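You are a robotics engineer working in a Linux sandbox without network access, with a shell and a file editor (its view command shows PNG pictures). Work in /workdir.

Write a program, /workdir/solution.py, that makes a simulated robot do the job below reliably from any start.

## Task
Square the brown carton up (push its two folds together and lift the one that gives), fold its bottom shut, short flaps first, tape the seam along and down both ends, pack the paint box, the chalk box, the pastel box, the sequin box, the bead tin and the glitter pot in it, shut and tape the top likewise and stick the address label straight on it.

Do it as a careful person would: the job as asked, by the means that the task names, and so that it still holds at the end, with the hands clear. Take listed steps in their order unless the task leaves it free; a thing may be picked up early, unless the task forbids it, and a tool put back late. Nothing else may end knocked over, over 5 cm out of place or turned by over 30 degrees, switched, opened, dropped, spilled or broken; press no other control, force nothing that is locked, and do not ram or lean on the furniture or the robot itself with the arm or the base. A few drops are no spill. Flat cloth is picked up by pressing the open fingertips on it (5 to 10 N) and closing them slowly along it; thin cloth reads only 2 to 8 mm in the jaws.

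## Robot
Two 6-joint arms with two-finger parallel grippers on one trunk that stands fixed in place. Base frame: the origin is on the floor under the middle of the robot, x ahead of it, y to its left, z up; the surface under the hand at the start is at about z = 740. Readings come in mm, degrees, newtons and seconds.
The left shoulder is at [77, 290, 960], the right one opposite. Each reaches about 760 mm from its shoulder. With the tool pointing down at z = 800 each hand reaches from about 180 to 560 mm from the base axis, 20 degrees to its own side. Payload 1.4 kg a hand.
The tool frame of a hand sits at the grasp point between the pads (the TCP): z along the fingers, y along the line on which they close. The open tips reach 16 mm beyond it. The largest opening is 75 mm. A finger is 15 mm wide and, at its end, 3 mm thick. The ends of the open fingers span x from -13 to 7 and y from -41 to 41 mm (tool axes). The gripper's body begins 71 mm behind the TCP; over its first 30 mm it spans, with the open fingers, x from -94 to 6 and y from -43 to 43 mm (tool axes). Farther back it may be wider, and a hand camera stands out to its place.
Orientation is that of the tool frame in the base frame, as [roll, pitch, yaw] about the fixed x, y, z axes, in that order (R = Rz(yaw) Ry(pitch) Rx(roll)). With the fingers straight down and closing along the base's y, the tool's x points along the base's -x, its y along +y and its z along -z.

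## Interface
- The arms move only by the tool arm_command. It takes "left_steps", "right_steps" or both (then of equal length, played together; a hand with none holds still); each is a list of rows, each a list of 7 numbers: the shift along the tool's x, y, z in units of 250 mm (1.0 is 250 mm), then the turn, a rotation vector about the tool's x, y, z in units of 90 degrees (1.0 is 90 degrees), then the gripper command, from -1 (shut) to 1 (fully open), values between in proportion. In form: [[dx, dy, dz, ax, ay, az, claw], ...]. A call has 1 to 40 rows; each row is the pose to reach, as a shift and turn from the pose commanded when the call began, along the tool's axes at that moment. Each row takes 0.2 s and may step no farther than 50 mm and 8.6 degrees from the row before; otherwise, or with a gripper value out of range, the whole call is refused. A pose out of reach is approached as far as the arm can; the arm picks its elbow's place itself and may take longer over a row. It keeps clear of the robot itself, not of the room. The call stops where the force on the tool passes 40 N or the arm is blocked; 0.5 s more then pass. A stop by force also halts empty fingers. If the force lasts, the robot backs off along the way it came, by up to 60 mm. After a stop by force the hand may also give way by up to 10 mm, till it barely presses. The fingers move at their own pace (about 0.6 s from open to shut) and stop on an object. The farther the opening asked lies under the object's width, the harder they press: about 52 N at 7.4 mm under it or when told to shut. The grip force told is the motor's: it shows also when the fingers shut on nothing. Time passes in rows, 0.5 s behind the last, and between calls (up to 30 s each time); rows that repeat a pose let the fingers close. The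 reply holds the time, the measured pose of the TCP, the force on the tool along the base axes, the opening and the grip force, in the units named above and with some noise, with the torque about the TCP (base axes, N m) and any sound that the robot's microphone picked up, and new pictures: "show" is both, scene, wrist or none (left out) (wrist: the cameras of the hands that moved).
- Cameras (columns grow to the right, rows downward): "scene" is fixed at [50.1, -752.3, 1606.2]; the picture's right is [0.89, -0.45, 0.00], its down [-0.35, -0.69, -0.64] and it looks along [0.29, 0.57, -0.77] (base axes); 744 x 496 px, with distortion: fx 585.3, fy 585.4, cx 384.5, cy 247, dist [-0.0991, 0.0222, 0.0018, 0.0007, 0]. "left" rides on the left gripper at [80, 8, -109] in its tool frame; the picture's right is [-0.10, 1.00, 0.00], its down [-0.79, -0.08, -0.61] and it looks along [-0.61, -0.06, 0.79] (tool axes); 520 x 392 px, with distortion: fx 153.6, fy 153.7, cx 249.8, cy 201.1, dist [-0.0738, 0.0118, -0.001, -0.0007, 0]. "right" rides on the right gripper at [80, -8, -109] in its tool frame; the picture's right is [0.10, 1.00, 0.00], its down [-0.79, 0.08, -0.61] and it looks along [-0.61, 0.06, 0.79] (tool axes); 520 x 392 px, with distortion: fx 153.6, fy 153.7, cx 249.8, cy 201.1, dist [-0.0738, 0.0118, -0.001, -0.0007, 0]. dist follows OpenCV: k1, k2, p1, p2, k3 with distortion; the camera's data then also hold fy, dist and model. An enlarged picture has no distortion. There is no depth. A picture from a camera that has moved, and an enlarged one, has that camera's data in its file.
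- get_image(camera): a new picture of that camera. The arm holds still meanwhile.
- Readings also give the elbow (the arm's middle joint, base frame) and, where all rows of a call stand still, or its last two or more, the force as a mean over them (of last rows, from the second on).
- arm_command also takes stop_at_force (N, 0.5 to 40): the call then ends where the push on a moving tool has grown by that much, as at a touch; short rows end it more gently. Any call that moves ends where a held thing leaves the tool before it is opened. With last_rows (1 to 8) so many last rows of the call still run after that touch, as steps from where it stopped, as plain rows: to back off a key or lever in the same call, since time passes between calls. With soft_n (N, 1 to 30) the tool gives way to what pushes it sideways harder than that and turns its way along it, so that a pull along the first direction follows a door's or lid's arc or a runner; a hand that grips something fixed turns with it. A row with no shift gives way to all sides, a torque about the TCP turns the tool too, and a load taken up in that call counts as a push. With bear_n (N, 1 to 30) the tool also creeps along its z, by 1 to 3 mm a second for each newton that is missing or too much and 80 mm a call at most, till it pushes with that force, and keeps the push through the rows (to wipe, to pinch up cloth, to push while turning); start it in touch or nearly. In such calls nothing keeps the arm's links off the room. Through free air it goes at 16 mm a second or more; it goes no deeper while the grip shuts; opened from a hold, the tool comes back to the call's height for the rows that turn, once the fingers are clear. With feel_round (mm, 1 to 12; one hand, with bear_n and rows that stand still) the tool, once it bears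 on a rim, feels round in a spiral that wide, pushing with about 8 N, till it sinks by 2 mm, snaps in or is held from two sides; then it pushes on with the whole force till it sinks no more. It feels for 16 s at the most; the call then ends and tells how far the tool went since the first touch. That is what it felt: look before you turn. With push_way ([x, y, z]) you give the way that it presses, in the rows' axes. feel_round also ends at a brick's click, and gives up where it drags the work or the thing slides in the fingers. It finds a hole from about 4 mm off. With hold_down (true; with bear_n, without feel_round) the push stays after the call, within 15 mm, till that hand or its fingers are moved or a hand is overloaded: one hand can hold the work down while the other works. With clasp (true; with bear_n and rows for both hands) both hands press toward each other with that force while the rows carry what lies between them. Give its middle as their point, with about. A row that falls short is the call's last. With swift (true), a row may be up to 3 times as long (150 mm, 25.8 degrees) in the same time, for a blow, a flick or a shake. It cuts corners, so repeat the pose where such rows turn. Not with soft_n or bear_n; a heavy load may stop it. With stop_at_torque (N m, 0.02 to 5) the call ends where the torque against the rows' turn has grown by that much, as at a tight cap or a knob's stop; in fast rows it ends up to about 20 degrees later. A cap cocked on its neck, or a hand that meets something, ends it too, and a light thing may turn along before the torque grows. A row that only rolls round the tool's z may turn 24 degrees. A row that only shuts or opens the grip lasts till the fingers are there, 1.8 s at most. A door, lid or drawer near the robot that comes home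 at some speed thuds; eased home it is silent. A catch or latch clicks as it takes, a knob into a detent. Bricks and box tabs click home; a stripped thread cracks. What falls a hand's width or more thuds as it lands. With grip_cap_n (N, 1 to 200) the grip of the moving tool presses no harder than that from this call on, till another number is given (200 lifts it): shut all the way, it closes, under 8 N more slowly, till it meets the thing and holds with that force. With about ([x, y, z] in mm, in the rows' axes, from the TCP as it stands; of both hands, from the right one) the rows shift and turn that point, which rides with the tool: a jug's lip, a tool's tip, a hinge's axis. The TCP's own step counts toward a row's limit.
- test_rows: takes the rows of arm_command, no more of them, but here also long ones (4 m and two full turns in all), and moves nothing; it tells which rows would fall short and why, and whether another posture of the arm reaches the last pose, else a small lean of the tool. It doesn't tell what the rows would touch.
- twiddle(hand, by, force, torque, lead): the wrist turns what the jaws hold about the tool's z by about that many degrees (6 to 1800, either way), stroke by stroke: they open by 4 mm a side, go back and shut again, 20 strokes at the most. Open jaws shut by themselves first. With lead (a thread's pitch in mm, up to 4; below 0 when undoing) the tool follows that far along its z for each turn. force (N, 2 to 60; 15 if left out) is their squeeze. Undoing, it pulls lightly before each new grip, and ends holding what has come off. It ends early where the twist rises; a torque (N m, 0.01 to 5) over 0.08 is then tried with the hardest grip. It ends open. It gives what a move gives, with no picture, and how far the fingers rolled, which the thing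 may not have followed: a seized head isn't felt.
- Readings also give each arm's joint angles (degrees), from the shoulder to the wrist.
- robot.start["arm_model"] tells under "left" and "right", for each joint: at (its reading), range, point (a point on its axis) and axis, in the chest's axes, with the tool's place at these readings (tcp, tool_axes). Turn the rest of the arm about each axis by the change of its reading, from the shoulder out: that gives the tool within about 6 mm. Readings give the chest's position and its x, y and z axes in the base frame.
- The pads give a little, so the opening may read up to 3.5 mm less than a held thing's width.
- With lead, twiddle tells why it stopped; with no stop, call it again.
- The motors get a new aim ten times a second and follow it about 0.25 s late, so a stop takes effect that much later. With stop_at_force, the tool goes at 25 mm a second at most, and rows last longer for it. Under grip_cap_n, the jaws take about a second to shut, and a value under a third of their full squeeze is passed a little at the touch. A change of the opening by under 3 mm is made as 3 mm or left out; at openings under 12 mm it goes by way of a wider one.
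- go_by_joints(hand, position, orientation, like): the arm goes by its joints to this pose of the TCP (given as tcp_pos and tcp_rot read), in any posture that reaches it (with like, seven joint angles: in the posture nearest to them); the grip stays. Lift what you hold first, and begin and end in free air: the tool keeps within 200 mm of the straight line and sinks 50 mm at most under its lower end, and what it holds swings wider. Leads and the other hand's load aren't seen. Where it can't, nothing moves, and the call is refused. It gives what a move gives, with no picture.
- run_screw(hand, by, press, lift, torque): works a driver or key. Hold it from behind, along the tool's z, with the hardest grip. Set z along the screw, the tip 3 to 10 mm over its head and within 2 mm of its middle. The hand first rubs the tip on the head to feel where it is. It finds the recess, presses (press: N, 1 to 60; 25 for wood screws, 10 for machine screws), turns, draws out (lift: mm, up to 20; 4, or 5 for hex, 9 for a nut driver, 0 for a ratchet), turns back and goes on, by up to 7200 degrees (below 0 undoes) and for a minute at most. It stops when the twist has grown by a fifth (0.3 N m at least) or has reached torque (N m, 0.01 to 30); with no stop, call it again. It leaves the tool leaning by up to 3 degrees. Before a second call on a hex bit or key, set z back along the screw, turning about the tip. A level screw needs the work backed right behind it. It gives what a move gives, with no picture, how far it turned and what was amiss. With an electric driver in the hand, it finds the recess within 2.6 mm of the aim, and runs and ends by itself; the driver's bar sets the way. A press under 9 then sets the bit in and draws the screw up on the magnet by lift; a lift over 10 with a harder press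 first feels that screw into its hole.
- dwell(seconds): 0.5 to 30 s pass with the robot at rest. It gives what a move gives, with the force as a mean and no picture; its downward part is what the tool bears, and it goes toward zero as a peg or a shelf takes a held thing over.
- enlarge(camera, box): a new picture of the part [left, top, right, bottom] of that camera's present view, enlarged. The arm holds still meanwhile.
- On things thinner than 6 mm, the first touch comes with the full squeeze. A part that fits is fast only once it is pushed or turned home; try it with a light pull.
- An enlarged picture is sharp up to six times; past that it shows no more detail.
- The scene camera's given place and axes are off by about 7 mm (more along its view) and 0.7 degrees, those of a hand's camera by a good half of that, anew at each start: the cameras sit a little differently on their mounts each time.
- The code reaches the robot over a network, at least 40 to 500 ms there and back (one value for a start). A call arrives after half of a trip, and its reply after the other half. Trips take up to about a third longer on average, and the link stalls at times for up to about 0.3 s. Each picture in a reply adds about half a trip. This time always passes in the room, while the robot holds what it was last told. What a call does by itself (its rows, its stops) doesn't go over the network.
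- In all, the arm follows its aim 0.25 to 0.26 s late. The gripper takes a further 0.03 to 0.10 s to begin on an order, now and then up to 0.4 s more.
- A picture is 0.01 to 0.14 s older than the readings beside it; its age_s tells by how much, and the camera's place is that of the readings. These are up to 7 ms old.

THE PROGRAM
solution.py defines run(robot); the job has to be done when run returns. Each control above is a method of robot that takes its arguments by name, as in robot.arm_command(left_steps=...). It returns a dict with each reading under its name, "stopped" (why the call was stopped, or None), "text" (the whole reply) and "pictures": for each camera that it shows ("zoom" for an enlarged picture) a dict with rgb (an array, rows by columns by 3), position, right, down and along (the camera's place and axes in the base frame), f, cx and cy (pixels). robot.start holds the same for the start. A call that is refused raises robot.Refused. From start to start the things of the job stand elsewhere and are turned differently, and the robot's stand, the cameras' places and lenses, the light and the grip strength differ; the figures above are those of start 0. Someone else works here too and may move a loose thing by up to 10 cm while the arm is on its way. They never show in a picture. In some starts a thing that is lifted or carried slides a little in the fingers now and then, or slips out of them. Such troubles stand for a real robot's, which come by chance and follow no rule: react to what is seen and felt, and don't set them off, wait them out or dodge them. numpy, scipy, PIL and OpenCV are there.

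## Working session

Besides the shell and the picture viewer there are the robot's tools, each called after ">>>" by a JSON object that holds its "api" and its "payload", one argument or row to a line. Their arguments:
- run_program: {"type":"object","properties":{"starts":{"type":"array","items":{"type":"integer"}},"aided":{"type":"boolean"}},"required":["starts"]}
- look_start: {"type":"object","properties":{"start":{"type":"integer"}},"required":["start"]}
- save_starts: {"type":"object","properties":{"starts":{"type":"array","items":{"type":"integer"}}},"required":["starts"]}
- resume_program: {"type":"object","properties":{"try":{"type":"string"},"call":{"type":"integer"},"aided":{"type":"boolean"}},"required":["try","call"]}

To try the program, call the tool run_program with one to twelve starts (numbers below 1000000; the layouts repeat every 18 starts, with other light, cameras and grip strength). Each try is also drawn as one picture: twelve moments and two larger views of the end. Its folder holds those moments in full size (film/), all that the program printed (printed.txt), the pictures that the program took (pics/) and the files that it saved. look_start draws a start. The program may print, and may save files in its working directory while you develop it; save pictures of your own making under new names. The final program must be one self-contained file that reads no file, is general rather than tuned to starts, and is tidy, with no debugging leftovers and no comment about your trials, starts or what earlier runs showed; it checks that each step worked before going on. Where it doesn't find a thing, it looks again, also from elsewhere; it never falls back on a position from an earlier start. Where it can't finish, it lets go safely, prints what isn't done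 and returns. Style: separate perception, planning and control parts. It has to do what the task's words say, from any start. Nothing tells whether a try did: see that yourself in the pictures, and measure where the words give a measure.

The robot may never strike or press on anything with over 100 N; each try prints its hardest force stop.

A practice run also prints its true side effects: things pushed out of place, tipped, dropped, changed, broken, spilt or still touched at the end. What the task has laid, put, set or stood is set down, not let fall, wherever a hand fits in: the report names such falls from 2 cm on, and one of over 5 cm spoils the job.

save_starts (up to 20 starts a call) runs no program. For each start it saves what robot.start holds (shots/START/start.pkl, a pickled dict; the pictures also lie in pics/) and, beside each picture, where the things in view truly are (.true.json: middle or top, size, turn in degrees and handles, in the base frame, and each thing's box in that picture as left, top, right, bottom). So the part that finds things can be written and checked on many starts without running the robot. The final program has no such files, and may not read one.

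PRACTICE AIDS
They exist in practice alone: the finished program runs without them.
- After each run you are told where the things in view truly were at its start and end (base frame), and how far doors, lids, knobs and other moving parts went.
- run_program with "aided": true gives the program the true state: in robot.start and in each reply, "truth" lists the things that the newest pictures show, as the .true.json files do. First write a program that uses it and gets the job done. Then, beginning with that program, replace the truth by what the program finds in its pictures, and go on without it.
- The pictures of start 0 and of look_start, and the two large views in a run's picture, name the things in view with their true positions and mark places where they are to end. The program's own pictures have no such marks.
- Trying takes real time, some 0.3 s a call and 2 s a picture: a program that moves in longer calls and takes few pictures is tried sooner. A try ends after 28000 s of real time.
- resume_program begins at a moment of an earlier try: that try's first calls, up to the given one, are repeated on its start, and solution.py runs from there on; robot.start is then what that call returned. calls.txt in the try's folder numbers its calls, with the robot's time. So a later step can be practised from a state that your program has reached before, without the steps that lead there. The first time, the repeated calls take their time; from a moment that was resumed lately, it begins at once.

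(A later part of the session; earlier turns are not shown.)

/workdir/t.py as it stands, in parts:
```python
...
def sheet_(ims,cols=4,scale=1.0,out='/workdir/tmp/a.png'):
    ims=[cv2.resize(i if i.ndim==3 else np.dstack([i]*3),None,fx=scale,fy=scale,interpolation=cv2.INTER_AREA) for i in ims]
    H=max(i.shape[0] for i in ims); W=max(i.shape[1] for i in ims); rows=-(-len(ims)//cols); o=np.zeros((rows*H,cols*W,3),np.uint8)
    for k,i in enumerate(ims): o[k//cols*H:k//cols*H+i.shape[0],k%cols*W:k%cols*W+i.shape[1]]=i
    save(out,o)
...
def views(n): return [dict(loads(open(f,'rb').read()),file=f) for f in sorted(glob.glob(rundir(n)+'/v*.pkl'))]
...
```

>>> {"api": "run_program", "payload": {
  "starts": [6,9,10,11,12,13],
  "aided": true
}}

```text
start 6: the program ran to its end; ended at 2449 s after 1102 calls; force stops 0; side effects: none; picture: runs/082_start6/film.png
truly, at the start (base frame, mm): brown carton middle [317.0, 112.0, 742.0], turned -75.0 degrees; paint box middle [396.0, 354.0, 754.0], turned -171.0 degrees; brown carton inside top [274.0, 100.0, 828.0], turned -75.0 degrees; chalk box middle [263.0, 326.0, 751.0], turned 122.0 degrees; pastel box middle [283.0, 449.0, 750.0], turned -75.0 degrees; sequin box middle [511.0, 255.0, 752.0], turned 106.0 degrees; bead tin middle [515.0, 368.0, 752.0], turned 46.0 degrees; glitter pot middle [539.0, 454.0, 756.0], turned -83.0 degrees; address label middle [684.0, -284.0, 815.0], turned -91.0 degrees; brown carton back bottom flap middle [270.0, -77.0, 752.0], turned to 0.0 degrees (shut 90.0, open 0.0); brown carton back wall middle [361.0, -52.0, 752.0], turned to 178.0 degrees (shut 90.0, open 0.0); brown carton front bottom flap middle [227.0, 87.0, 742.0], turned to 0.0 degrees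 (shut 90.0, open 0.0); brown carton left bottom flap middle [221.0, 122.0, 749.0], turned to 0.0 degrees (shut 90.0, open 0.0); brown carton left wall middle [308.0, 146.0, 749.0], turned to 2.0 degrees (shut 90.0, open 0.0); brown carton back top flap middle [452.0, -28.0, 752.0], turned to 0.0 degrees (shut 90.0, open 0.0); brown carton front top flap middle [408.0, 136.0, 742.0], turned to 0.0 degrees (shut 90.0, open 0.0)
truly, at the end (base frame, mm): brown carton middle [519.0, -21.0, 792.0], turned -107.0 degrees; paint box middle [470.0, -8.0, 761.0], turned 72.0 degrees; brown carton inside top [436.0, 4.0, 748.0], turned -107.0 degrees; chalk box middle [401.0, 13.0, 758.0], turned -108.0 degrees; pastel box middle [401.0, 13.0, 779.0], turned 70.0 degrees; sequin box middle [470.0, -9.0, 787.0], turned -108.0 degrees; bead tin middle [468.0, -8.0, 811.0], turned -148.0 degrees; glitter pot middle [403.0, 13.0, 805.0], turned 71.0 degrees; address label middle [684.0, -284.0, 815.0], turned -91.0 degrees; brown carton right top flap middle [412.0, -73.0, 839.0], turned to 90.0 degrees (shut 90.0, open 0.0); brown carton left top flap middle [459.0, 78.0, 839.0], turned to 90.0 degrees (shut 90.0, open 0.0); brown carton back top flap middle [393.0, 14.0, 843.0], turned to 90.3 degrees (shut 90.0, open 0.0); brown carton left wall middle [470.0, 119.0, 792.0], turned to 89.1 degrees (shut 90.0, open 0.0); brown carton front top flap middle [478.0, -9.0, 843.0], turned to 90.1 degrees (shut 90.0, open 0.0); brown carton right wall middle [400.0, -114.0, 792.0], turned to 89.1 degrees (shut 90.0, open 0.0); brown carton back wall middle [352.0, 26.0, 792.0], turned to 90.9 degrees (shut 90.0, open 0.0)
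truly, parts that move: brown carton back bottom flap turns from 90 (shut) to 0 (open) degrees: 0 at the start, 0 to 90.3 on the way, 90 at the end; brown carton back wall turns from 90 (shut) to 0 (open) degrees: 178 at the start, 45 to 178 on the way, 90.9 at the end; brown carton front bottom flap turns from 90 (shut) to 0 (open) degrees: 0 at the start, -0.1 to 90.3 on the way, 90 at the end; brown carton left bottom flap turns from 90 (shut) to 0 (open) degrees: 0 at the start, 0 to 144.9 on the way, 89.7 at the end; brown carton left wall turns from 90 (shut) to 0 (open) degrees: 2 at the start, 2 to 105.8 on the way, 89.1 at the end; brown carton back top flap turns from 90 (shut) to 0 (open) degrees: 0 at the start, 0 to 90.3 on the way, 90.3 at the end; brown carton front top flap turns from 90 (shut) to 0 (open) degrees: 0 at the start, -1.5 to 90.3 on the way, 90.1 at the end; brown carton left top flap turns from 90 (shut) to 0 (open) degrees: 0 at the start, 0 to 146 on the way, 90 at the end
Trying to stick the label on: the carton could not be slid into place
Trying to stick the label on: the carton could not be slid into place
Trying to stick the label on: the carton could not be slid into place
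Trying to stick the label on: the carton could not be slid into place

start 9: the program ran to its end; ended at 2360 s after 933 calls; force stops 0; side effects: none; picture: runs/082_start9/film.png
truly, at the start (base frame, mm): brown carton middle [398.0, -30.0, 742.0], turned -90.0 degrees; paint box middle [517.0, 277.0, 754.0], turned 116.0 degrees; brown carton inside top [353.0, -30.0, 828.0], turned -90.0 degrees; chalk box middle [270.0, 192.0, 751.0], turned -172.0 degrees; pastel box middle [258.0, 305.0, 750.0], turned 17.0 degrees; sequin box middle [610.0, 275.0, 752.0], turned 21.0 degrees; bead tin middle [583.0, 175.0, 752.0], turned 49.0 degrees; glitter pot middle [414.0, 323.0, 756.0], turned 107.0 degrees; address label middle [653.0, -460.0, 815.0], turned -90.0 degrees; brown carton front bottom flap middle [304.0, -30.0, 742.0], turned to 0.0 degrees (shut 90.0, open 0.0); brown carton left bottom flap middle [308.0, 5.0, 749.0], turned to 0.0 degrees (shut 90.0, open 0.0); brown carton back bottom flap middle [304.0, -200.0, 752.0], turned to 0.0 degrees (shut 90.0, open 0.0); brown carton left wall middle [398.0, 5.0, 749.0], turned to 2.0 degrees (shut 90.0, open 0.0); brown carton right bottom flap middle [308.0, -235.0, 745.0], turned to -0.0 degrees (shut 90.0, open 0.0); brown carton back wall middle [398.0, -200.0, 752.0], turned to 178.0 degrees (shut 90.0, open 0.0); brown carton right wall middle [398.0, -235.0, 745.0], turned to 2.0 degrees (shut 90.0, open 0.0)
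truly, at the end (base frame, mm): brown carton middle [521.0, -99.0, 792.0], turned -110.0 degrees; paint box middle [468.0, -85.0, 761.0], turned 68.0 degrees; brown carton inside top [439.0, -70.0, 748.0], turned -110.0 degrees; chalk box middle [401.0, -61.0, 758.0], turned -114.0 degrees; pastel box middle [401.0, -63.0, 779.0], turned 67.0 degrees; sequin box middle [471.0, -86.0, 787.0], turned 70.0 degrees; bead tin middle [467.0, -85.0, 811.0], turned 67.0 degrees; glitter pot middle [404.0, -60.0, 805.0], turned 60.0 degrees; address label middle [476.0, -88.0, 845.0], turned -26.0 degrees; brown carton right top flap middle [410.0, -146.0, 839.0], turned to 90.1 degrees (shut 90.0, open 0.0); brown carton back top flap middle [396.0, -61.0, 843.0], turned to 90.2 degrees (shut 90.0, open 0.0); brown carton front top flap middle [480.0, -85.0, 843.0], turned to 90.1 degrees (shut 90.0, open 0.0); brown carton left top flap middle [466.0, 1.0, 839.0], turned to 89.9 degrees (shut 90.0, open 0.0); brown carton right wall middle [397.0, -187.0, 792.0], turned to 87.9 degrees (shut 90.0, open 0.0); brown carton back wall middle [355.0, -46.0, 792.0], turned to 92.1 degrees (shut 90.0, open 0.0)
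truly, parts that move: brown carton front bottom flap turns from 90 (shut) to 0 (open) degrees: 0 at the start, 0 to 90.3 on the way, 90 at the end; brown carton left bottom flap turns from 90 (shut) to 0 (open) degrees: 0 at the start, 0 to 148.8 on the way, 89.7 at the end; brown carton back bottom flap turns from 90 (shut) to 0 (open) degrees: 0 at the start, 0 to 90.3 on the way, 90 at the end; brown carton left wall turns from 90 (shut) to 0 (open) degrees: 2 at the start, 2 to 106.5 on the way, 87.9 at the end; brown carton right bottom flap turns from 90 (shut) to 0 (open) degrees: -0 at the start, -0 to 145.3 on the way, 89.7 at the end; brown carton back wall turns from 90 (shut) to 0 (open) degrees: 178 at the start, 45 to 178 on the way, 92.1 at the end; brown carton right wall turns from 90 (shut) to 0 (open) degrees: 2 at the start, 2 to 135 on the way, 87.9 at the end; brown carton back top flap turns from 90 (shut) to 0 (open) degrees: 0 at the start, 0 to 90.3 on the way, 90.2 at the end
Trying to pack the chalk box: the left hand does not hold what it should
Trying to stick the label on: the carton could not be slid into place
Trying to stick the label on: the carton was not found
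Trying to stick the label on: the carton was not found
Trying to stick the label on: the carton was not found

start 10: the program ran to its end; ended at 621 s after 256 calls; force stops 0; side effects: none; picture: runs/082_start10/film.png
truly, at the start (base frame, mm): brown carton middle [398.0, 20.0, 742.0], turned -90.0 degrees; paint box middle [433.0, 220.0, 754.0], turned -3.0 degrees; brown carton inside top [353.0, 20.0, 828.0], turned -90.0 degrees; chalk box middle [358.0, 409.0, 751.0], turned 3.0 degrees; pastel box middle [310.0, 254.0, 750.0], turned 59.0 degrees; sequin box middle [439.0, 323.0, 752.0], turned -130.0 degrees; bead tin middle [565.0, 347.0, 752.0], turned 28.0 degrees; glitter pot middle [623.0, 232.0, 756.0], turned 5.0 degrees; address label middle [653.0, -410.0, 815.0], turned -90.0 degrees; wooden gift tray middle [299.0, 580.0, 755.0], turned -90.0 degrees; brown carton back bottom flap middle [304.0, -150.0, 752.0], turned to 0.0 degrees (shut 90.0, open 0.0); brown carton front bottom flap middle [304.0, 20.0, 742.0], turned to 0.0 degrees (shut 90.0, open 0.0); brown carton left bottom flap middle [308.0, 55.0, 749.0], turned to 0.0 degrees (shut 90.0, open 0.0); brown carton back wall middle [398.0, -150.0, 752.0], turned to 178.0 degrees (shut 90.0, open 0.0); round tape measure middle [344.0, 758.0, 752.0], turned 90.0 degrees; ribbon roll middle [170.0, 758.0, 753.0], turned 90.0 degrees
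truly, at the end (base frame, mm): brown carton middle [406.0, 49.0, 742.0], turned -92.0 degrees; paint box middle [433.0, 222.0, 754.0], turned -4.0 degrees; brown carton inside top [361.0, 50.0, 828.0], turned -92.0 degrees; chalk box middle [358.0, 409.0, 751.0], turned 3.0 degrees; pastel box middle [310.0, 254.0, 750.0], turned 59.0 degrees; sequin box middle [439.0, 323.0, 752.0], turned -130.0 degrees; bead tin middle [565.0, 347.0, 752.0], turned 28.0 degrees; glitter pot middle [623.0, 232.0, 756.0], turned 5.0 degrees; address label middle [653.0, -410.0, 815.0], turned -90.0 degrees; brown carton back bottom flap middle [307.0, -98.0, 827.0], turned to 0.0 degrees (shut 90.0, open 0.0); brown carton back wall middle [401.0, -101.0, 827.0], turned to 151.5 degrees (shut 90.0, open 0.0); brown carton left bottom flap middle [317.0, 98.0, 786.0], turned to 0.0 degrees (shut 90.0, open 0.0); brown carton right bottom flap middle [309.0, -144.0, 782.0], turned to -0.0 degrees (shut 90.0, open 0.0); brown carton left wall middle [407.0, 95.0, 786.0], turned to 28.5 degrees (shut 90.0, open 0.0); brown carton front bottom flap middle [312.0, 52.0, 742.0], turned to 0.2 degrees (shut 90.0, open 0.0); brown carton back top flap middle [495.0, -104.0, 827.0], turned to 0.0 degrees (shut 90.0, open 0.0)
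truly, parts that move: brown carton back bottom flap turns from 90 (shut) to 0 (open) degrees: 0 at the start, 0 to 0 on the way, 0 at the end; brown carton front bottom flap turns from 90 (shut) to 0 (open) degrees: 0 at the start, 0 to 0.2 on the way, 0.2 at the end; brown carton left bottom flap turns from 90 (shut) to 0 (open) degrees: 0 at the start, 0 to 0 on the way, 0 at the end; brown carton back wall turns from 90 (shut) to 0 (open) degrees: 178 at the start, 84.4 to 178 on the way, 151.5 at the end; brown carton left wall turns from 90 (shut) to 0 (open) degrees: 2 at the start, 2 to 95.6 on the way, 28.5 at the end; brown carton back top flap turns from 90 (shut) to 0 (open) degrees: 0 at the start, 0 to 0 on the way, 0 at the end; brown carton front top flap turns from 90 (shut) to 0 (open) degrees: 0 at the start, 0 to 0 on the way, 0 at the end; brown carton left top flap turns from 90 (shut) to 0 (open) degrees: 0 at the start, 0 to 0 on the way, 0 at the end
Trying to square the carton up: the carton does not stay square
Trying to square the carton up: the left arm has no room to hold the left fold
Trying to square the carton up: the left arm has no room to hold the left fold
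Trying to square the carton up: the left arm has no room to hold the left fold

start 11: the program ran to its end; ended at 2485 s after 1088 calls; force stops 0; side effects: none; picture: runs/082_start11/film.png
truly, at the start (base frame, mm): paint box middle [390.0, 239.0, 754.0], turned -169.0 degrees; brown carton inside top [306.0, 24.0, 828.0], turned -88.0 degrees; chalk box middle [229.0, 241.0, 751.0], turned 13.0 degrees; pastel box middle [320.0, 364.0, 750.0], turned 74.0 degrees; sequin box middle [483.0, 455.0, 752.0], turned 138.0 degrees; bead tin middle [483.0, 326.0, 752.0], turned 76.0 degrees; glitter pot middle [541.0, 254.0, 756.0], turned 174.0 degrees; address label middle [603.0, -360.0, 815.0], turned -90.0 degrees; brown carton front bottom flap middle [256.0, 23.0, 742.0], turned to 0.0 degrees (shut 90.0, open 0.0); brown carton left bottom flap middle [259.0, 58.0, 749.0], turned to 0.0 degrees (shut 90.0, open 0.0); brown carton back bottom flap middle [261.0, -147.0, 752.0], turned to 0.0 degrees (shut 90.0, open 0.0); brown carton left wall middle [349.0, 60.0, 749.0], turned to 2.0 degrees (shut 90.0, open 0.0); brown carton back wall middle [355.0, -144.0, 752.0], turned to 178.0 degrees (shut 90.0, open 0.0); brown carton front top flap middle [444.0, 28.0, 742.0], turned to 0.0 degrees (shut 90.0, open 0.0); brown carton left top flap middle [439.0, 63.0, 749.0], turned to 0.0 degrees (shut 90.0, open 0.0); brown carton back top flap middle [448.0, -142.0, 752.0], turned to 0.0 degrees (shut 90.0, open 0.0)
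truly, at the end (base frame, mm): brown carton middle [492.0, -71.0, 792.0], turned -108.0 degrees; paint box middle [441.0, -58.0, 761.0], turned 71.0 degrees; brown carton inside top [410.0, -45.0, 748.0], turned -108.0 degrees; chalk box middle [374.0, -35.0, 758.0], turned 70.0 degrees; pastel box middle [375.0, -34.0, 779.0], turned 71.0 degrees; sequin box middle [441.0, -58.0, 787.0], turned 71.0 degrees; bead tin middle [439.0, -60.0, 811.0], turned -148.0 degrees; glitter pot middle [376.0, -34.0, 805.0], turned -165.0 degrees; address label middle [603.0, -360.0, 815.0], turned -90.0 degrees; brown carton left top flap middle [434.0, 28.0, 839.0], turned to 90.2 degrees (shut 90.0, open 0.0); brown carton right top flap middle [384.0, -121.0, 839.0], turned to 90.1 degrees (shut 90.0, open 0.0); brown carton back top flap middle [367.0, -35.0, 843.0], turned to 90.3 degrees (shut 90.0, open 0.0); brown carton front top flap middle [451.0, -58.0, 843.0], turned to 89.9 degrees (shut 90.0, open 0.0); brown carton left wall middle [447.0, 69.0, 792.0], turned to 88.4 degrees (shut 90.0, open 0.0); brown carton right wall middle [372.0, -163.0, 792.0], turned to 88.4 degrees (shut 90.0, open 0.0); brown carton back wall middle [326.0, -22.0, 792.0], turned to 91.6 degrees (shut 90.0, open 0.0)
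truly, parts that move: brown carton front bottom flap turns from 90 (shut) to 0 (open) degrees: 0 at the start, -4.7 to 90.3 on the way, 90 at the end; brown carton left bottom flap turns from 90 (shut) to 0 (open) degrees: 0 at the start, 0 to 145.8 on the way, 89.7 at the end; brown carton back bottom flap turns from 90 (shut) to 0 (open) degrees: 0 at the start, -5.2 to 90.3 on the way, 90 at the end; brown carton left wall turns from 90 (shut) to 0 (open) degrees: 2 at the start, 2 to 100.3 on the way, 88.4 at the end; brown carton back wall turns from 90 (shut) to 0 (open) degrees: 178 at the start, 45 to 178 on the way, 91.6 at the end; brown carton front top flap turns from 90 (shut) to 0 (open) degrees: 0 at the start, -2.3 to 90.3 on the way, 89.9 at the end; brown carton left top flap turns from 90 (shut) to 0 (open) degrees: 0 at the start, 0 to 146.7 on the way, 90.2 at the end; brown carton back top flap turns from 90 (shut) to 0 (open) degrees: 0 at the start, 0 to 90.3 on the way, 90.3 at the end
Trying to pack the chalk box: the left hand does not hold what it should
Trying to stick the label on: the carton could not be slid into place
Trying to stick the label on: the carton could not be slid into place
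Trying to stick the label on: the carton could not be slid into place
Trying to stick the label on: the carton could not be slid into place

start 12: the program ran to its end; ended at 1137 s after 526 calls; force stops 1, the hardest at 40 N; side effects: none; picture: runs/082_start12/film.png
truly, at the start (base frame, mm): paint box middle [503.0, 244.0, 754.0], turned 0.0 degrees; brown carton inside top [393.0, 86.0, 828.0], turned -101.0 degrees; chalk box middle [419.0, 392.0, 751.0], turned 24.0 degrees; pastel box middle [368.0, 496.0, 750.0], turned 21.0 degrees; sequin box middle [587.0, 509.0, 752.0], turned 92.0 degrees; bead tin middle [538.0, 368.0, 752.0], turned 152.0 degrees; glitter pot middle [630.0, 355.0, 756.0], turned -166.0 degrees; address label middle [728.0, -326.0, 815.0], turned -77.0 degrees; brown carton back bottom flap middle [314.0, -73.0, 752.0], turned to 0.0 degrees (shut 90.0, open 0.0); brown carton right bottom flap middle [311.0, -108.0, 745.0], turned to -0.0 degrees (shut 90.0, open 0.0); brown carton back wall middle [406.0, -90.0, 752.0], turned to 178.0 degrees (shut 90.0, open 0.0); brown carton front bottom flap middle [345.0, 94.0, 742.0], turned to 0.0 degrees (shut 90.0, open 0.0); brown carton right wall middle [399.0, -124.0, 745.0], turned to 2.0 degrees (shut 90.0, open 0.0); brown carton left bottom flap middle [355.0, 128.0, 749.0], turned to 0.0 degrees (shut 90.0, open 0.0); brown carton left wall middle [443.0, 112.0, 749.0], turned to 2.0 degrees (shut 90.0, open 0.0); brown carton back top flap middle [498.0, -107.0, 752.0], turned to 0.0 degrees (shut 90.0, open 0.0)
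truly, at the end (base frame, mm): brown carton middle [469.0, 209.0, 742.0], turned -99.0 degrees; paint box middle [548.0, 344.0, 754.0], turned -9.0 degrees; brown carton inside top [425.0, 216.0, 828.0], turned -99.0 degrees; chalk box middle [419.0, 392.0, 751.0], turned 24.0 degrees; pastel box middle [368.0, 496.0, 750.0], turned 21.0 degrees; sequin box middle [587.0, 509.0, 752.0], turned 92.0 degrees; bead tin middle [543.0, 394.0, 752.0], turned 152.0 degrees; glitter pot middle [630.0, 355.0, 756.0], turned -166.0 degrees; address label middle [728.0, -326.0, 815.0], turned -77.0 degrees; brown carton left wall middle [476.0, 253.0, 784.0], turned to 26.8 degrees (shut 90.0, open 0.0); brown carton left bottom flap middle [387.0, 268.0, 784.0], turned to 0.0 degrees (shut 90.0, open 0.0); brown carton back wall middle [444.0, 59.0, 822.0], turned to 153.2 degrees (shut 90.0, open 0.0); brown carton left top flap middle [565.0, 239.0, 784.0], turned to 0.1 degrees (shut 90.0, open 0.0); brown carton right wall middle [437.0, 15.0, 780.0], turned to 26.8 degrees (shut 90.0, open 0.0); brown carton back bottom flap middle [352.0, 74.0, 822.0], turned to 0.1 degrees (shut 90.0, open 0.0); brown carton back top flap middle [537.0, 44.0, 822.0], turned to 0.1 degrees (shut 90.0, open 0.0)
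truly, parts that move: brown carton back bottom flap turns from 90 (shut) to 0 (open) degrees: 0 at the start, 0 to 0.1 on the way, 0.1 at the end; brown carton right bottom flap turns from 90 (shut) to 0 (open) degrees: -0 at the start, -0 to -0 on the way, -0 at the end; brown carton back wall turns from 90 (shut) to 0 (open) degrees: 178 at the start, 85.5 to 178 on the way, 153.2 at the end; brown carton front bottom flap turns from 90 (shut) to 0 (open) degrees: 0 at the start, 0 to 0.1 on the way, 0.1 at the end; brown carton right wall turns from 90 (shut) to 0 (open) degrees: 2 at the start, 2 to 94.5 on the way, 26.8 at the end; brown carton left bottom flap turns from 90 (shut) to 0 (open) degrees: 0 at the start, 0 to 0 on the way, 0 at the end; brown carton left wall turns from 90 (shut) to 0 (open) degrees: 2 at the start, 2 to 94.5 on the way, 26.8 at the end; brown carton back top flap turns from 90 (shut) to 0 (open) degrees: 0 at the start, 0 to 0.1 on the way, 0.1 at the end
Trying to square the carton up: the carton does not stay square
Trying to square the carton up: the carton does not stay square
Trying to square the carton up: a move was stopped: stopped in row 4 (left hand): the force on the tool passed its limit at 40 N (the readings are from after the stop); the commanded pose is now the measured one
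Trying to square the carton up: the carton does not stay square

start 13: the program ran to its end; ended at 1461 s after 607 calls; force stops 0; side effects: none; picture: runs/082_start13/film.png
truly, at the start (base frame, mm): brown carton middle [297.0, -35.0, 742.0], turned -83.0 degrees; paint box middle [571.0, 250.0, 754.0], turned 89.0 degrees; brown carton inside top [253.0, -40.0, 828.0], turned -83.0 degrees; chalk box middle [205.0, 190.0, 751.0], turned -68.0 degrees; pastel box middle [222.0, 298.0, 750.0], turned 24.0 degrees; sequin box middle [498.0, 208.0, 752.0], turned -178.0 degrees; bead tin middle [422.0, 286.0, 752.0], turned 13.0 degrees; glitter pot middle [413.0, 191.0, 756.0], turned -7.0 degrees; address label middle [602.0, -434.0, 815.0], turned -56.0 degrees; brown carton back wall middle [317.0, -204.0, 752.0], turned to 178.0 degrees (shut 90.0, open 0.0); brown carton left wall middle [293.0, 0.0, 749.0], turned to 2.0 degrees (shut 90.0, open 0.0); brown carton back top flap middle [411.0, -192.0, 752.0], turned to 0.0 degrees (shut 90.0, open 0.0); brown carton front top flap middle [390.0, -24.0, 742.0], turned to 0.0 degrees (shut 90.0, open 0.0); brown carton back bottom flap middle [224.0, -215.0, 752.0], turned to 0.0 degrees (shut 90.0, open 0.0); brown carton front bottom flap middle [204.0, -46.0, 742.0], turned to 0.0 degrees (shut 90.0, open 0.0); brown carton left top flap middle [382.0, 11.0, 749.0], turned to 0.0 degrees (shut 90.0, open 0.0)
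truly, at the end (base frame, mm): brown carton middle [443.0, -249.0, 792.0], turned -119.0 degrees; paint box middle [394.0, -226.0, 761.0], turned -120.0 degrees; brown carton inside top [367.0, -207.0, 748.0], turned -119.0 degrees; chalk box middle [205.0, 190.0, 751.0], turned -68.0 degrees; pastel box middle [222.0, 298.0, 750.0], turned 24.0 degrees; sequin box middle [498.0, 208.0, 752.0], turned -178.0 degrees; bead tin middle [422.0, 286.0, 752.0], turned 13.0 degrees; glitter pot middle [413.0, 191.0, 756.0], turned -7.0 degrees; address label middle [602.0, -434.0, 815.0], turned -56.0 degrees; brown carton back top flap middle [289.0, -169.0, 886.0], turned to 0.3 degrees (shut 90.0, open 0.0); brown carton right top flap middle [308.0, -316.0, 882.0], turned to 0.0 degrees (shut 90.0, open 0.0); brown carton front top flap middle [443.0, -249.0, 886.0], turned to 0.6 degrees (shut 90.0, open 0.0); brown carton left top flap middle [424.0, -103.0, 882.0], turned to 0.7 degrees (shut 90.0, open 0.0); brown carton right wall middle [307.0, -316.0, 793.0], turned to 88.6 degrees (shut 90.0, open 0.0); brown carton back wall middle [289.0, -169.0, 793.0], turned to 91.4 degrees (shut 90.0, open 0.0); brown carton left wall middle [424.0, -102.0, 793.0], turned to 88.6 degrees (shut 90.0, open 0.0)
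truly, parts that move: brown carton back wall turns from 90 (shut) to 0 (open) degrees: 178 at the start, 45 to 178 on the way, 91.4 at the end; brown carton left wall turns from 90 (shut) to 0 (open) degrees: 2 at the start, 2 to 105.4 on the way, 88.6 at the end; brown carton back top flap turns from 90 (shut) to 0 (open) degrees: 0 at the start, -1.5 to 1.6 on the way, 0.3 at the end; brown carton front top flap turns from 90 (shut) to 0 (open) degrees: 0 at the start, 0 to 1.9 on the way, 0.6 at the end; brown carton back bottom flap turns from 90 (shut) to 0 (open) degrees: 0 at the start, -4.6 to 90.3 on the way, 89.9 at the end; brown carton front bottom flap turns from 90 (shut) to 0 (open) degrees: 0 at the start, -3.6 to 90.3 on the way, 89.9 at the end; brown carton left top flap turns from 90 (shut) to 0 (open) degrees: 0 at the start, 0 to 2.6 on the way, 0.7 at the end; brown carton left bottom flap turns from 90 (shut) to 0 (open) degrees: 0 at the start, 0 to 147.4 on the way, 89.7 at the end
Trying to pack the chalk box: the chalk box lies out of reach
Trying to pack the chalk box: the chalk box lies out of reach
Trying to pack the chalk box: the chalk box lies out of reach
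Trying to pack the chalk box: the chalk box lies out of reach
```

```bash
cd /workdir; for s in 6 9 10 11 12 13; do echo "# $s"; sed -n '/== 2/,/== 3/p' runs/082_start$s/dev.txt | grep "SEE\|spans" | sed 's/ | .*lw:/ lw/; s/ *SEE [0-9]* tube//; s/ r[bt]:.*//; s/\(spans [0-9]* [0-9]*\).*/\1/; s/\.[0-9]//g; s/  */ /g' | head -14 | tr '\n' ';'; echo; done; RUN=082_start10 N=62 ./L "== 2" | grep -v fit | awk '!/mv [0-9]* l/ || (NR%4==0)' | cut -c1-100
```

```text
# 6
 [315 114 14] 2 lw2; SEE 60 gun [ 549 -278 22] err [-7 2 -0]; [316 113 14] 3 lw2; [342 71 0] 2 lw2; spans 12 263; [344. 78 1] 39 lw43; [341 64 0] 94 lw93;
# 9
 [396 -28 0] 4 lw2; spans 12 262; [397 -23 0] 45 lw44; [387 -50 1] 93 lw92;
# 10
 [396 22. 0] 3 lw2; spans 12 293; [394 26 0] 37 lw37; spans 0 350; [394 31 0] 26 lw29; spans 10 289; [396 35 -0] 37 lw37; spans 0 351; [398 43 -0] 25 lw28; spans 9 327; [399 44 -0] 35 lw36; spans 0 354; [399 48 -0] 27 lw30; spans 9 336;
# 11
 [347 24 2. ] 3 lw2; SEE 60 gun [ 493 -378 10] err [-2 1 0]; [350 25 1] 3 lw2; spans 12 280; [350 28 1] 39 lw40; [342 6 0] 94 lw93;
# 12
 [433 75 -10] 3 lw2; SEE 62 gun [ 587 -342 14] err [-6 1 0]; [434. 75 -10] 2 lw2; spans 10 356; [426 78 -7] 15 lw18; spans 11 282; [426 90. -7] 31 lw33; spans 10 283; [429. 101 -7] 31 lw34; spans 10 275; [429 110 -7] 37 lw38; spans 0 350; [431 117 -8] 27 lw30; spans 6 352;
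# 13
 [293 -32 7] 1 lw2; SEE 60 gun [ 487 -449 12] err [-3 6. 0]; [294 -32 6] 1 lw2; [332 -35 3] 1 lw2; spans 12 266; [334 -28 4] 41 lw43; [328 -50 3] 94 lw93;
runs/082_start10
== 2 square the carton up call 56 t 133 real 128
 mv 59 r [300 -150 1013] err [2 -3 0] 0d F [2 -0 1] w [0 0 0] o 0.0
 SEE 60 tube [396.3 22 0.5] 3 | T0 bb:0 bt:0 fb:0 lb:0 lt:0 lw:2
 mv 62 r [401 -298 802] err [2 0 1] 1d F [0 -0 1] w [0 0 0] o 0.0
 mv 63 l [394 147 754] err [-1 1 2] 0d F [-0 1 1] w [0 0 0] o 0.0
 mv 63 r [401 -282 754] err [1 0 2] 0d F [0 0 2] w [0 0 0] o 0.0
 mv 64 r [393 -284 737] err [-7 -2 -3] 1d F [0 -0 3] w [0 0 -4] o 0.0
 mv 65 l [391 153 736] err [-4 7 -4] 2d F [-1 0 8] w [0 0 -8] o 0.0
 mv 65 r [398 -279 740] err [-1 -2 -3] 0d F [1 -1 -2] w [0 0 0] o 0.0
 mv 66 r [399 -279 743] err [-0 -1 -2] 0d F [1 -0 -2] w [0 0 0] o 0.0
 mv 67 l [391 153 736] err [-4 7 -4] 2d F [-1 -0 7] w [0 0 -8] o 0.0
 mv 67 r [398 -278 743] err [-1 -1 -2] 0d F [2 -1 -1] w [0 0 0] o 0.0
 mv 68 r [397 -262 745] err [-2 6 -0] 2d F [0 -3 -1] w [-0 4 0] o 0.0
 mv 69 l [390 152 735] err [-5 6 -5] 2d F [-1 2 17] w [0 -2 -17] o 0.0
 mv 69 r [401 -258 746] err [2 3 1] 1d F [1 -9 -1] w [-0 9 1] o 0.0
 mv 70 r [399 -258 763] err [-0 1 -1] 1d F [0 -8 -1] w [-0 9 -0] o 0.0
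 mv 71 l [390 149 736] err [-5 3 -4] 1d F [2 11 19] w [0 -11 -20] o 0.0
 mv 71 r [399 -254 765] err [0 6 0] 1d F [0 -16 1] w [-0 18 -2] o 0.0
 mv 72 r [399 -252 765] err [0 7 0] 2d F [0 -20 2] w [-0 22 -2] o 0.0
 mv 73 l [390 147 737] err [-5 1 -3] 1d F [1 18 18] w [0 -19 -20] o 0.0
 mv 73 r [399 -251 765] err [0 9 1] 2d F [-0 -24 3] w [-0 26 -3] o 0.0
 mv 74 r [398 -251 778] err [-1 5 -4] 2d F [-0 -17 0] w [-0 19 -3] o 0.0
 mv 75 l [390 152 735] err [-5 6 -5] 2d F [-1 5 19] w [0 -5 -20] o 0.0
 mv 75 r [397 -246 802] err [-2 1 -4] 1d F [1 -12 0] w [-0 12 -3] o 0.0
 mv 76 r [397 -232 830] err [-2 0 -2] 0d F [0 -9 1] w [-0 9 -3] o 0.0
 mv 77 l [391 152 736] err [-4 6 -4] 2d F [-1 1 13] w [0 -1 -16] o 0.0
 mv 77 r [397 -214 856] err [-2 -4 -4] 0d F [0 -8 4] w [-0 8 -4] o 0.0
 mv 78 r [399 -178 886] err [0 -2 2] 0d F [-2 -7 6] w [-0 7 -5] o 0.0
 mv 79 l [389 151 738] err [-7 5 -2] 3d F [-2 1 15] w [0 0 -13] o 0.0
 mv 79 r [397 -132 905] err [-1 6 4] 2d F [-2 -5 7] w [-0 5 -7] o 0.0
 mv 80 r [396 -98 909] err [-2 -0 2] 1d F [-2 -5 8] w [-0 4 -8] o 0.0
 mv 81 l [389 152 739] err [-6 6 -1] 4d F [1 4 6] w [0 0 -10] o 0.0
 mv 81 r [395 -87 909] err [-2 -31 6] 5d F [-3 -9 13] w [-0 2 -9] o 0.0
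 spans 12 293.29517564663297
 mv 83 r [399 -217 869] err [1 1 2] 0d F [4 -0 1] w [0 0 0] o 0.0
 mv 84 l [393 147 742] err [-2 1 -2] 1d F [-1 1 -0] w [0 0 0] o 0.0
 mv 84 r [401 -237 868] err [2 1 1] 0d F [0 0 0] w [0 0 0] o 0.0
 mv 85 r [398 -236 913] err [-1 2 -4] 1d F [-1 0 -1] w [0 0 0] o 0.0
 mv 86 l [285 68 1050] err [0 -2 -1] 0d F [0 0 0] w [0 0 0] o 0.0
 mv 88 r [279 -116 1057] err [1 0 -2] 0d F [1 -0 -1] w [0 0 0] o 0.0
 SEE 89 tube [394.1 26.1 0.3] 37 | T0 bb:0 bt:0 fb:0 lb:0 lw:37 rb:-0
 mv 91 r [395 -260 896] err [-0 -1 4] 1d F [-1 0 0] w [0 0 0] o 0.0
 mv 92 r [398 -243 755] err [2 0 3] 0d F [-1 0 3] w [0 0 0] o 0.0
 mv 93 r [392 -249 737] err [-4 -6 -3] 1d F [-0 -1 3] w [0 0 -4] o 0.0
```

```bash
cd /workdir && RUN=082_start6 N=50 ./L "== 18" | grep -v "fit" | cut -c1-110; sed -n '/== 18/,$p' runs/082_start9/dev.txt | grep -v " mv" | cut -c1-150 | head -50
```

```text
runs/082_start6
== 18 stick the label on call 663 t 1487 real 1390
 mv 664 r [615 -281 918] err [0 -0 2] 0d F [7 1 1] w [0 0 0] o 0.0
 SEE 665 label [679.3 -287.3 -2.6] err [-4.7 -3.3 -1.6]
 mv 666 l [314 66 1055] err [-1 1 -1] 0d F [-0 -1 2] w [0 0 0] o 0.0
 mv 668 r [336 -121 1071] err [3 -1 -1] 0d F [1 -0 1] w [0 0 0] o 0.0
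 SEE 669 carton [428.7 -42.8 35.8] [89 92 53 94] sk -0 | T90 mid [430.5 -41.5 792 ] yaw 37.7 bt:90 ft:90 lb:90
 mv 670 l [376 30 884] err [-0 0 3] 0d F [0 -1 1] w [0 0 0] o 0.0
 mv 671 l [376 30 855] err [-1 0 3] 0d F [1 -0 0] w [0 0 0] o 0.0
 mv 672 l [368 37 842] err [-8 7 -5] 2d F [-1 1 8] w [0 0 -8] o 0.0
 mv 673 r [482 -115 885] err [0 0 3] 1d F [-0 0 1] w [0 0 0] o 0.0
 mv 674 r [482 -115 856] err [1 1 4] 0d F [4 1 0] w [0 0 0] o 0.0
 mv 675 r [473 -120 841] err [-8 -4 -6] 2d F [-1 -1 8] w [0 0 -8] o 0.0
 mv 676 l [373 44 841] err [-16 -3 -5] 3d F [-4 -3 6] w [2 2 -8] o 0.0
 mv 676 r [465 -118 841] err [-2 -3 -6] 1d F [3 0 6] w [-2 0 -8] o 0.0
 mv 677 l [376 45 841] err [-13 -3 -1] 3d F [-4 -2 8] w [3 2 -8] o 0.0
 mv 677 r [466 -118 841] err [-1 -3 -1] 1d F [2 -2 10] w [-2 1 -8] o 0.0
 mv 678 l [385 50 842] err [-4 3 0] 1d F [-4 -1 7] w [5 2 -8] o 0.0
 mv 678 r [466 -117 841] err [-1 -3 -0] 1d F [1 -1 10] w [-2 1 -8] o 0.0
 mv 679 l [408 67 842] err [5 4 0] 2d F [-4 -2 6] w [5 2 -8] o 0.0
 mv 679 r [459 -111 841] err [8 0 0] 1d F [4 -1 7] w [-1 2 -8] o 0.0
 mv 680 l [409 67 842] err [5 5 0] 2d F [-3 -1 6] w [5 1 -8] o 0.0
 mv 680 r [458 -111 840] err [7 -0 -0] 1d F [5 0 7] w [-3 2 -8] o 0.0
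 mv 681 l [409 67 842] err [5 4 -0] 2d F [-4 -1 7] w [4 1 -8] o 0.0
 mv 681 r [455 -111 840] err [3 0 -0] 1d F [3 -1 7] w [-3 1 -8] o 0.0
 mv 682 l [409 67 842] err [5 4 -0] 2d F [-3 1 8] w [4 0 -8] o 0.0
 mv 682 r [454 -111 840] err [3 0 -0] 1d F [5 0 7] w [-4 1 -8] o 0.0
 mv 683 l [408 66 842] err [5 4 0] 1d F [-2 1 6] w [3 -0 -8] o 0.0
 mv 683 r [454 -111 840] err [3 0 -0] 1d F [5 0 8] w [-4 1 -8] o 0.0
 mv 684 l [409 67 842] err [-9 -7 -0] 2d F [-5 -1 7] w [3 -1 -8] o 0.0
 mv 684 r [438 -107 840] err [3 -2 0] 1d F [5 -1 6] w [-4 1 -8] o 0.0
 mv 685 l [414 70 842] err [-4 -5 -0] 1d F [-7 0 6] w [4 -0 -8] o 0.0
 mv 685 r [436 -106 840] err [1 -1 -0] 0d F [5 -1 8] w [-5 2 -8] o 0.0
 mv 686 l [416 71 842] err [-2 -4 0] 1d F [-8 -1 7] w [4 0 -8] o 0.0
 mv 686 r [435 -106 840] err [-0 -1 -0] 0d F [3 -2 8] w [-5 2 -8] o 0.0
 mv 687 l [436 84 842] err [2 0 0] 1d F [-3 -1 6] w [5 1 -8] o 0.0
 mv 687 r [417 -94 840] err [-2 2 0] 1d F [4 -2 8] w [-4 2 -8] o 0.0
 mv 688 l [448 90 842] err [-1 -0 -0] 0d F [-8 2 6] w [4 0 -8] o 0.0
 mv 688 r [403 -83 841] err [-0 0 0] 0d F [5 -1 7] w [-4 2 -8] o 0.0
 mv 689 l [464 94 842] err [1 0 0] 0d F [-4 0 5] w [5 -0 -8] o 0.0
 mv 689 r [388 -69 840] err [1 -0 -0] 0d F [4 -2 10] w [-4 2 -8] o 0.0
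 mv 690 l [462 94 878] err [-2 -0 -4] 1d F [-1 -1 -0] w [0 0 0] o 0.0
 mv 690 r [388 -71 877] err [-0 -1 -4] 1d F [-1 1 -2] w [0 0 0] o 0.0
 mv 691 l [355 139 1051] err [2 0 -2] 0d F [1 -0 0] w [0 0 0] o 0.0
 mv 693 r [340 -94 1064] err [1 2 -4] 1d F [0 0 -1] w [0 0 0] o 0.0
 SEE 694 carton [424.1 -3.3 7.7] [91 96 53 93] sk 0 | T90 mid [425.5 -7 792 ] yaw 7.8 bb:90 bt:90 fb:90 ft:90 
 mv 695 l [412 86 884] err [0 0 3] 1d F [-0 1 0] w [0 0 0] o 0.0
 mv 696 l [412 86 855] err [-0 -0 3] 1d F [-0 1 0] w [0 0 0] o 0.0
== 18 stick the label on  call 674 t 1698 real 1621
     fit [ 648. -457.   -0.] 0.83 0.95
  SEE 676 label [ 648.5 -456.7   -0.1] err [-4.5  3.3 -0.1]
     fit [426. -68.  37.  90.  92.  78.  94.  -1.] 0.62 0.98
  SEE 680 carton [426.5 -67.9  37.4] [90. 92. 78. 94.] sk -0 | T90 mid [428. -71. 792.] yaw 38.0 bt:90 ft:90 lb:90 lt:90 lw:88 rt:90
     fit [422. -65.  -8.  91.  94.  84.  95.   1.] 0.65 0.98
  SEE 705 carton [421.8 -64.8  -8.2] [91. 94. 84. 95.] sk 0 | T90 mid [423.5 -68.5 792. ] yaw -8.7 bb:90 bt:90 ft:90 lt:90 lw:88 rb:90 rt:90
     fit [430. -65. -12.  90.  97.  84.  99.  -3.] 0.64 0.98
  SEE 737 carton [429.8 -64.9 -12.4] [90. 97. 84. 99.] sk -0 | T90 mid [431.5 -69.  792. ] yaw -12.6 bb:90 bt:90 ft:90 lt:90 lw:88 rb:90 rt:90
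     fit [430. -66. -14.  91.  97.  84.  98.  -1.] 0.63 0.98
  SEE 762 carton [430.4 -66.2 -13.7] [91. 97. 84. 98.] sk -0 | T90 mid [432.5 -69.  792. ] yaw -14.0 bb:90 bt:90 ft:90 lt:90 lw:88 rb:90 rt:90
  TROUBLE 788 the carton could not be slid into place 3 ['attempt:2027', 'stick_label:2462', 'drag_to:2225']
     fit [ 648. -459.   -0.] 0.83 0.95
  SEE 794 label [ 648.3 -459.    -0.1] err [-4.7  1.  -0.1]
     fit [429. -65. -16.  90.  97.  84.  98.  11.] 0.64 0.98
  SEE 798 carton [429.3 -65.5 -15.9] [90. 97. 84. 98.] sk 0 | T90 mid [432. -69. 792.] yaw -15.8 bt:90 ft:90 lt:90 lw:88 rt:90
     fit [436. -65. -18.  90.  97.  84. 100.  -0.] 0.63 0.98
  SEE 824 carton [436.3 -64.6 -18.1] [ 90.  97.  84. 100.] sk -0 | T90 mid [438.  -68.5 792. ] yaw -18.2 bb:90 bt:90 ft:90 lt:90 lw:88 rb:90 rt:90
     fit [436. -67. -20.  91.  99.  84. 100.   6.] 0.62 0.98
  SEE 854 carton [436.3 -67.4 -19.8] [ 91.  99.  84. 100.] sk 0 | T90 mid [438.  -71.5 792. ] yaw -20.1 bb:90 bt:90 ft:90 lt:90 lw:88 rb:90 rt:90
     fit [ 648. -459.   -0.] 0.80 0.96
  SEE 856 label [ 647.9 -459.    -0.2] err [-5.1  1.  -0.2]
     fit [11.  4.  5. -8. 14.] 0.95 0.96
   held [11.4  3.7  5.4] (0.9531819447473496, 0.9564264739219506) {'name': 'address label', 'centre': [483.0, -71.0, 930.0], 'size': [76.0, 114.0, 0.0
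     fit [435. -69. -20.  91. 100.  84. 100.   0.] 0.50 0.98
     fit [435. -69. -18.  92. 100.  84.  99.  -0.] 0.42 0.96
     fit [434. -70. -19.  91.  99.  84. 100.   1.] 0.55 0.95
     fit [437. -70. -20.  91. 100.  84. 100.  -0.] 0.43 0.94
  TROUBLE 889 the carton was not found 5 ['attempt:2027', 'stick_label:2464', 'g:2588', 'see_carton:1941', 'see:1928']
     fit [436. -70. -20.  91. 100.  84. 100.   5.] 0.50 0.98
     fit [436. -68. -18.  91.  99.  84. 102.   0.] 0.42 0.97
     fit [435. -70. -20.  91. 100.  84. 100.  -0.] 0.55 0.95
     fit [436. -72. -20.  92.  99.  84. 100.   1.] 0.43 0.94
  TROUBLE 909 the carton was not found 5 ['attempt:2027', 'stick_label:2464', 'g:2588', 'see_carton:1941', 'see:1928']
     fit [436. -70. -20.  91.  99.  83. 100.  -1.] 0.50 0.98
     fit [436. -68. -18.  91.  99.  84. 100.   1.] 0.42 0.97
     fit [435. -71. -19.  92.  99.  84.  99.  -0.] 0.55 0.95
     fit [437. -72. -20.  91.  99.  84. 100.   0.] 0.43 0.94
  TROUBLE 929 the carton was not found 5 ['attempt:2027', 'stick_label:2464', 'g:2588', 'see_carton:1941', 'see:1928']
== end call 933 t 2360 real 2397 views 178
```

```bash
cd /workdir && grep "held" runs/082_start9/dev.txt | cut -c1-330; sed -n '/mv 857/,/TROUBLE 889/p' runs/082_start9/dev.txt | grep -v fit | sed 's/\. / /g; s/\.\]/]/g; s/  */ /g' | cut -c1-90; grep -n "def find_label_over_carton" -B42 -A22 m/d_see.py
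```

```text
   held [11.4  3.7  5.4] (0.9531819447473496, 0.9564264739219506) {'name': 'address label', 'centre': [483.0, -71.0, 930.0], 'size': [76.0, 114.0, 0.0], 'yaw': -21.0, 'tilt': 22, 'foot_top_z': [912.0, 948.0]}
 mv 857 r [ 569 -458 838] err [2 1 4] 0d F [0 1 1] w [0 0 0] o 30.0
 mv 858 r [ 607 -458 807] err [-1 1 1] 0d F [-4 1 1] w [0 0 0] o 30.0
 mv 859 r [ 611 -460 823] err [ 3 -1 18] 3d F [-3 -0 3] w [0 0 0] o 0.2
 mv 860 r [ 605 -457 872] err [-3 2 -4] 1d F [ 0 0 -1] w [0 0 0] o 0.2
 mv 861 r [ 469 -108 944] err [ 3 -1 4] 1d F [-0 -0 1] w [0 0 0] o 0.2
 mv 862 l [ 408 -31 1074] err [0 1 2] 0d F [-2 3 -3] w [0 0 0] o 0.0
 held [11.4 3.7 5.4] (0.9531819447473496, 0.9564264739219506) {'name': 'address label', 'c
 mv 864 l [487 -48 941] err [0 1 4] 1d F [-0 -1 2] w [0 0 0] o 0.0
 mv 865 r [ 459 -117 892] err [-3 1 1] 0d F [-1 0 2] w [0 0 0] o 0.2
 mv 866 r [ 457 -124 854] err [-1 2 -1] 1d F [-0 1 -1] w [0 0 0] o 0.2
 mv 867 l [488 -49 886] err [ 1 -0 5] 0d F [-0 0 1] w [0 0 0] o 0.0
 mv 868 l [489 -50 858] err [ 2 -2 6] 0d F [ 1 -1 1] w [0 0 0] o 0.0
 mv 869 l [482 -43 843] err [-5 5 -3] 2d F [-3 2 8] w [ 0 0 -8] o 0.0
 mv 870 r [ 458 -125 855] err [0 1 0] 1d F [ 1 0 -1] w [0 0 0] o 12.2
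 mv 871 r [ 432 -178 907] err [-1 2 -3] 1d F [-0 0 -0] w [0 0 0] o 12.2
 mv 872 l [487 -48 877] err [-0 0 -5] 0d F [-1 1 -2] w [0 0 0] o 0.0
 mv 873 r [ 432 -178 908] err [-1 2 -2] 0d F [ 1 -0 -1] w [0 0 0] o 0.0
 mv 874 l [ 352 41 1070] err [ 4 1 -1] 0d F [-1 1 -1] w [0 0 0] o 0.0
 mv 876 r [ 347 -165 1069] err [-0 -2 -1] 0d F [ 4 -0 2] w [0 0 0] o 0.0
 mv 878 l [ 361 135 1096] err [ 2 -1 -0] 0d F [1 0 2] w [0 0 0] o 0.0
 mv 880 r [ 353 -214 1090] err [-0 1 -1] 1d F [2 0 1] w [0 0 0] o 0.0
 mv 882 l [ 231 42 1078] err [0 0 1] 1d F [ 1 -0 1] w [0 0 0] o 0.0
 mv 884 r [ 226 -149 1086] err [ 1 -1 -1] 0d F [ 0 -1 1] w [0 0 0] o 0.0
 mv 886 l [ 294 92 1153] err [ 0 -1 -1] 0d F [ 0 -1 -0] w [0 0 0] o 0.0
 mv 888 r [ 277 -170 1147] err [ 0 -0 -1] 0d F [0 2 3] w [0 0 0] o 0.0
 TROUBLE 889 the carton was not found 5 ['attempt:2027', 'stick_label:2464', 'g:2588', 'se
468-        hub = tool @ inv(gun_grip(guess + (*p[:3], 0))) @ HUB @ pose(p[3] * EY)
469-        return np.r_[norm(apply(inv(hub), view.on_plane(rim, hub))[:, :2]) - HUB_RADIUS, p / (20, 20, 10, 4)]
470-
471-    for contour in cv2.findContours(red, cv2.RETR_EXTERNAL, cv2.CHAIN_APPROX_NONE)[0]:
472-        hull, rim = cv2.convexHull(contour), contour[::4, 0].astype(float)
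473-        rim = rim[[cv2.pointPolygonTest(hull, tuple(point), True) < 1.5 for point in rim]]
474-        rim = rim[np.all((rim > 2) & (rim < vec(*red.shape[::-1]) - 3), -1)]
475-        if len(rim) > 40:
476-            fit = least_squares(misses, np.zeros(4), loss='soft_l1', f_scale=0.3, args=(rim,))
477-            if np.percentile(np.abs(fit.fun), 70) < 0.6 and np.all(np.abs(fit.x) < (30, 20, 25, 8)):
478-                return guess + (*fit.x[:3], 0)
479-    return None
480-
481-
482-def label_paper(view):
483-    """Marks what is pale, about the brightest near by and not far from something dark, whatever is printed on it."""
484-    colours, near = Colours(view), int(view.matrix[0, 0] / 12) + 3
485-    light = closed(colours.light, view, 16)
486-    brightest, darkest = cv2.dilate(light, np.ones((near, near))), cv2.erode(light, np.ones((4 * near, 4 * near)))
487-    margins = [(light / brightest - 0.78) / 0.06, (light / colours.table_light - 1.05) / 0.1, (light / (darkest + 1) - 2) / 0.3,
488-               closed((0.3 - norm(colours.tint)) / 0.05, view, 16)]
489-    return np.clip(np.minimum.reduce(margins), -1, 1)
490-
491-
492-def find_label(views, guess=None, hiders=()):
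493-    """The frame of the label on its feeder."""
494-    def frame(p):
495-        return lying(p, FEEDER_HEIGHT)
496-
497-    def both(p):
498-        return [label_corners(frame(p)), feeder_box(frame(p)).corners()]
499-
500-    if guess is None:
501-        starts = sweep_over(range(500, 860, 20), range(-650, -180, 20), range(-40, 41, 20))
502-    else:
503-        starts = flat_place(guess) * (1, 1, 0) + sweep_over(range(-120, 121, 15), range(-120, 121, 15), range(-45, 46, 15))
504-    terms = [(label_paper, lambda p: both(p)[:1]),
505-             (lambda view: 0.6 * np.maximum(Colours(view).dark(), np.minimum(label_paper(view), 0)), both)]
506-    found = locate(views, terms, starts, (10, 10, 8), hiders)
507-    return found._replace(value=frame(found.value))
508-
509-
510:def find_label_over_carton(views, guess, droop):
511-    """The frame of the label, flat or drooping by about this angle, with the carton behind it."""
512-    def paper(view):
513-        colours = Colours(view)
514-        pale = np.clip((0.2 - norm(colours.tint)) / 0.05, -1, 1)
515-        return closed(np.minimum(pale, np.clip((colours.light / np.percentile(colours.light, 90) - 0.6) / 0.1, -1, 1)), view, 14)
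516-
517-    def frame(p):
518-        return guess @ level_pose(p[..., 0], p[..., 1], 0, p[..., 2])
519-
520-    found = locate(views, [(paper, lambda p: label_thirds(frame(p), p[..., 3:]))], (0, 0, 0, droop, droop), (8, 8, 5, 0.01 + droop / 3, 0.01 + droop / 3))
521-    return found._replace(value=frame(found.value))
```

```bash
cd /workdir && ./py - <<'E'
from t import *
vs=[v for v in views((82,9)) if 856<int(v['file'][-7:-4])<880]
print([v['file'][-8:] for v in vs])
sheet_([v['view'].rgb for v in vs[:3]],3,0.95)
for v in vs[:3]: print(v['truth'].get('address label'))
E
```

```text
['v863.pkl', 'v875.pkl', 'v877.pkl', 'v879.pkl']
{'name': 'address label', 'centre': [483.0, -71.0, 930.0], 'size': [76.0, 114.0, 0.0], 'yaw': -21.0, 'tilt': 22, 'foot_top_z': [912.0, 948.0]}
{'name': 'address label', 'centre': [476.0, -88.0, 845.0], 'size': [76.0, 114.0, 0.0], 'yaw': -26.0, 'tilt': 0, 'foot_top_z': [845.0, 846.0]}
{'name': 'address label', 'centre': [476.0, -88.0, 845.0], 'size': [76.0, 114.0, 0.0], 'yaw': -26.0, 'tilt': 0, 'foot_top_z': [845.0, 846.0]}
```

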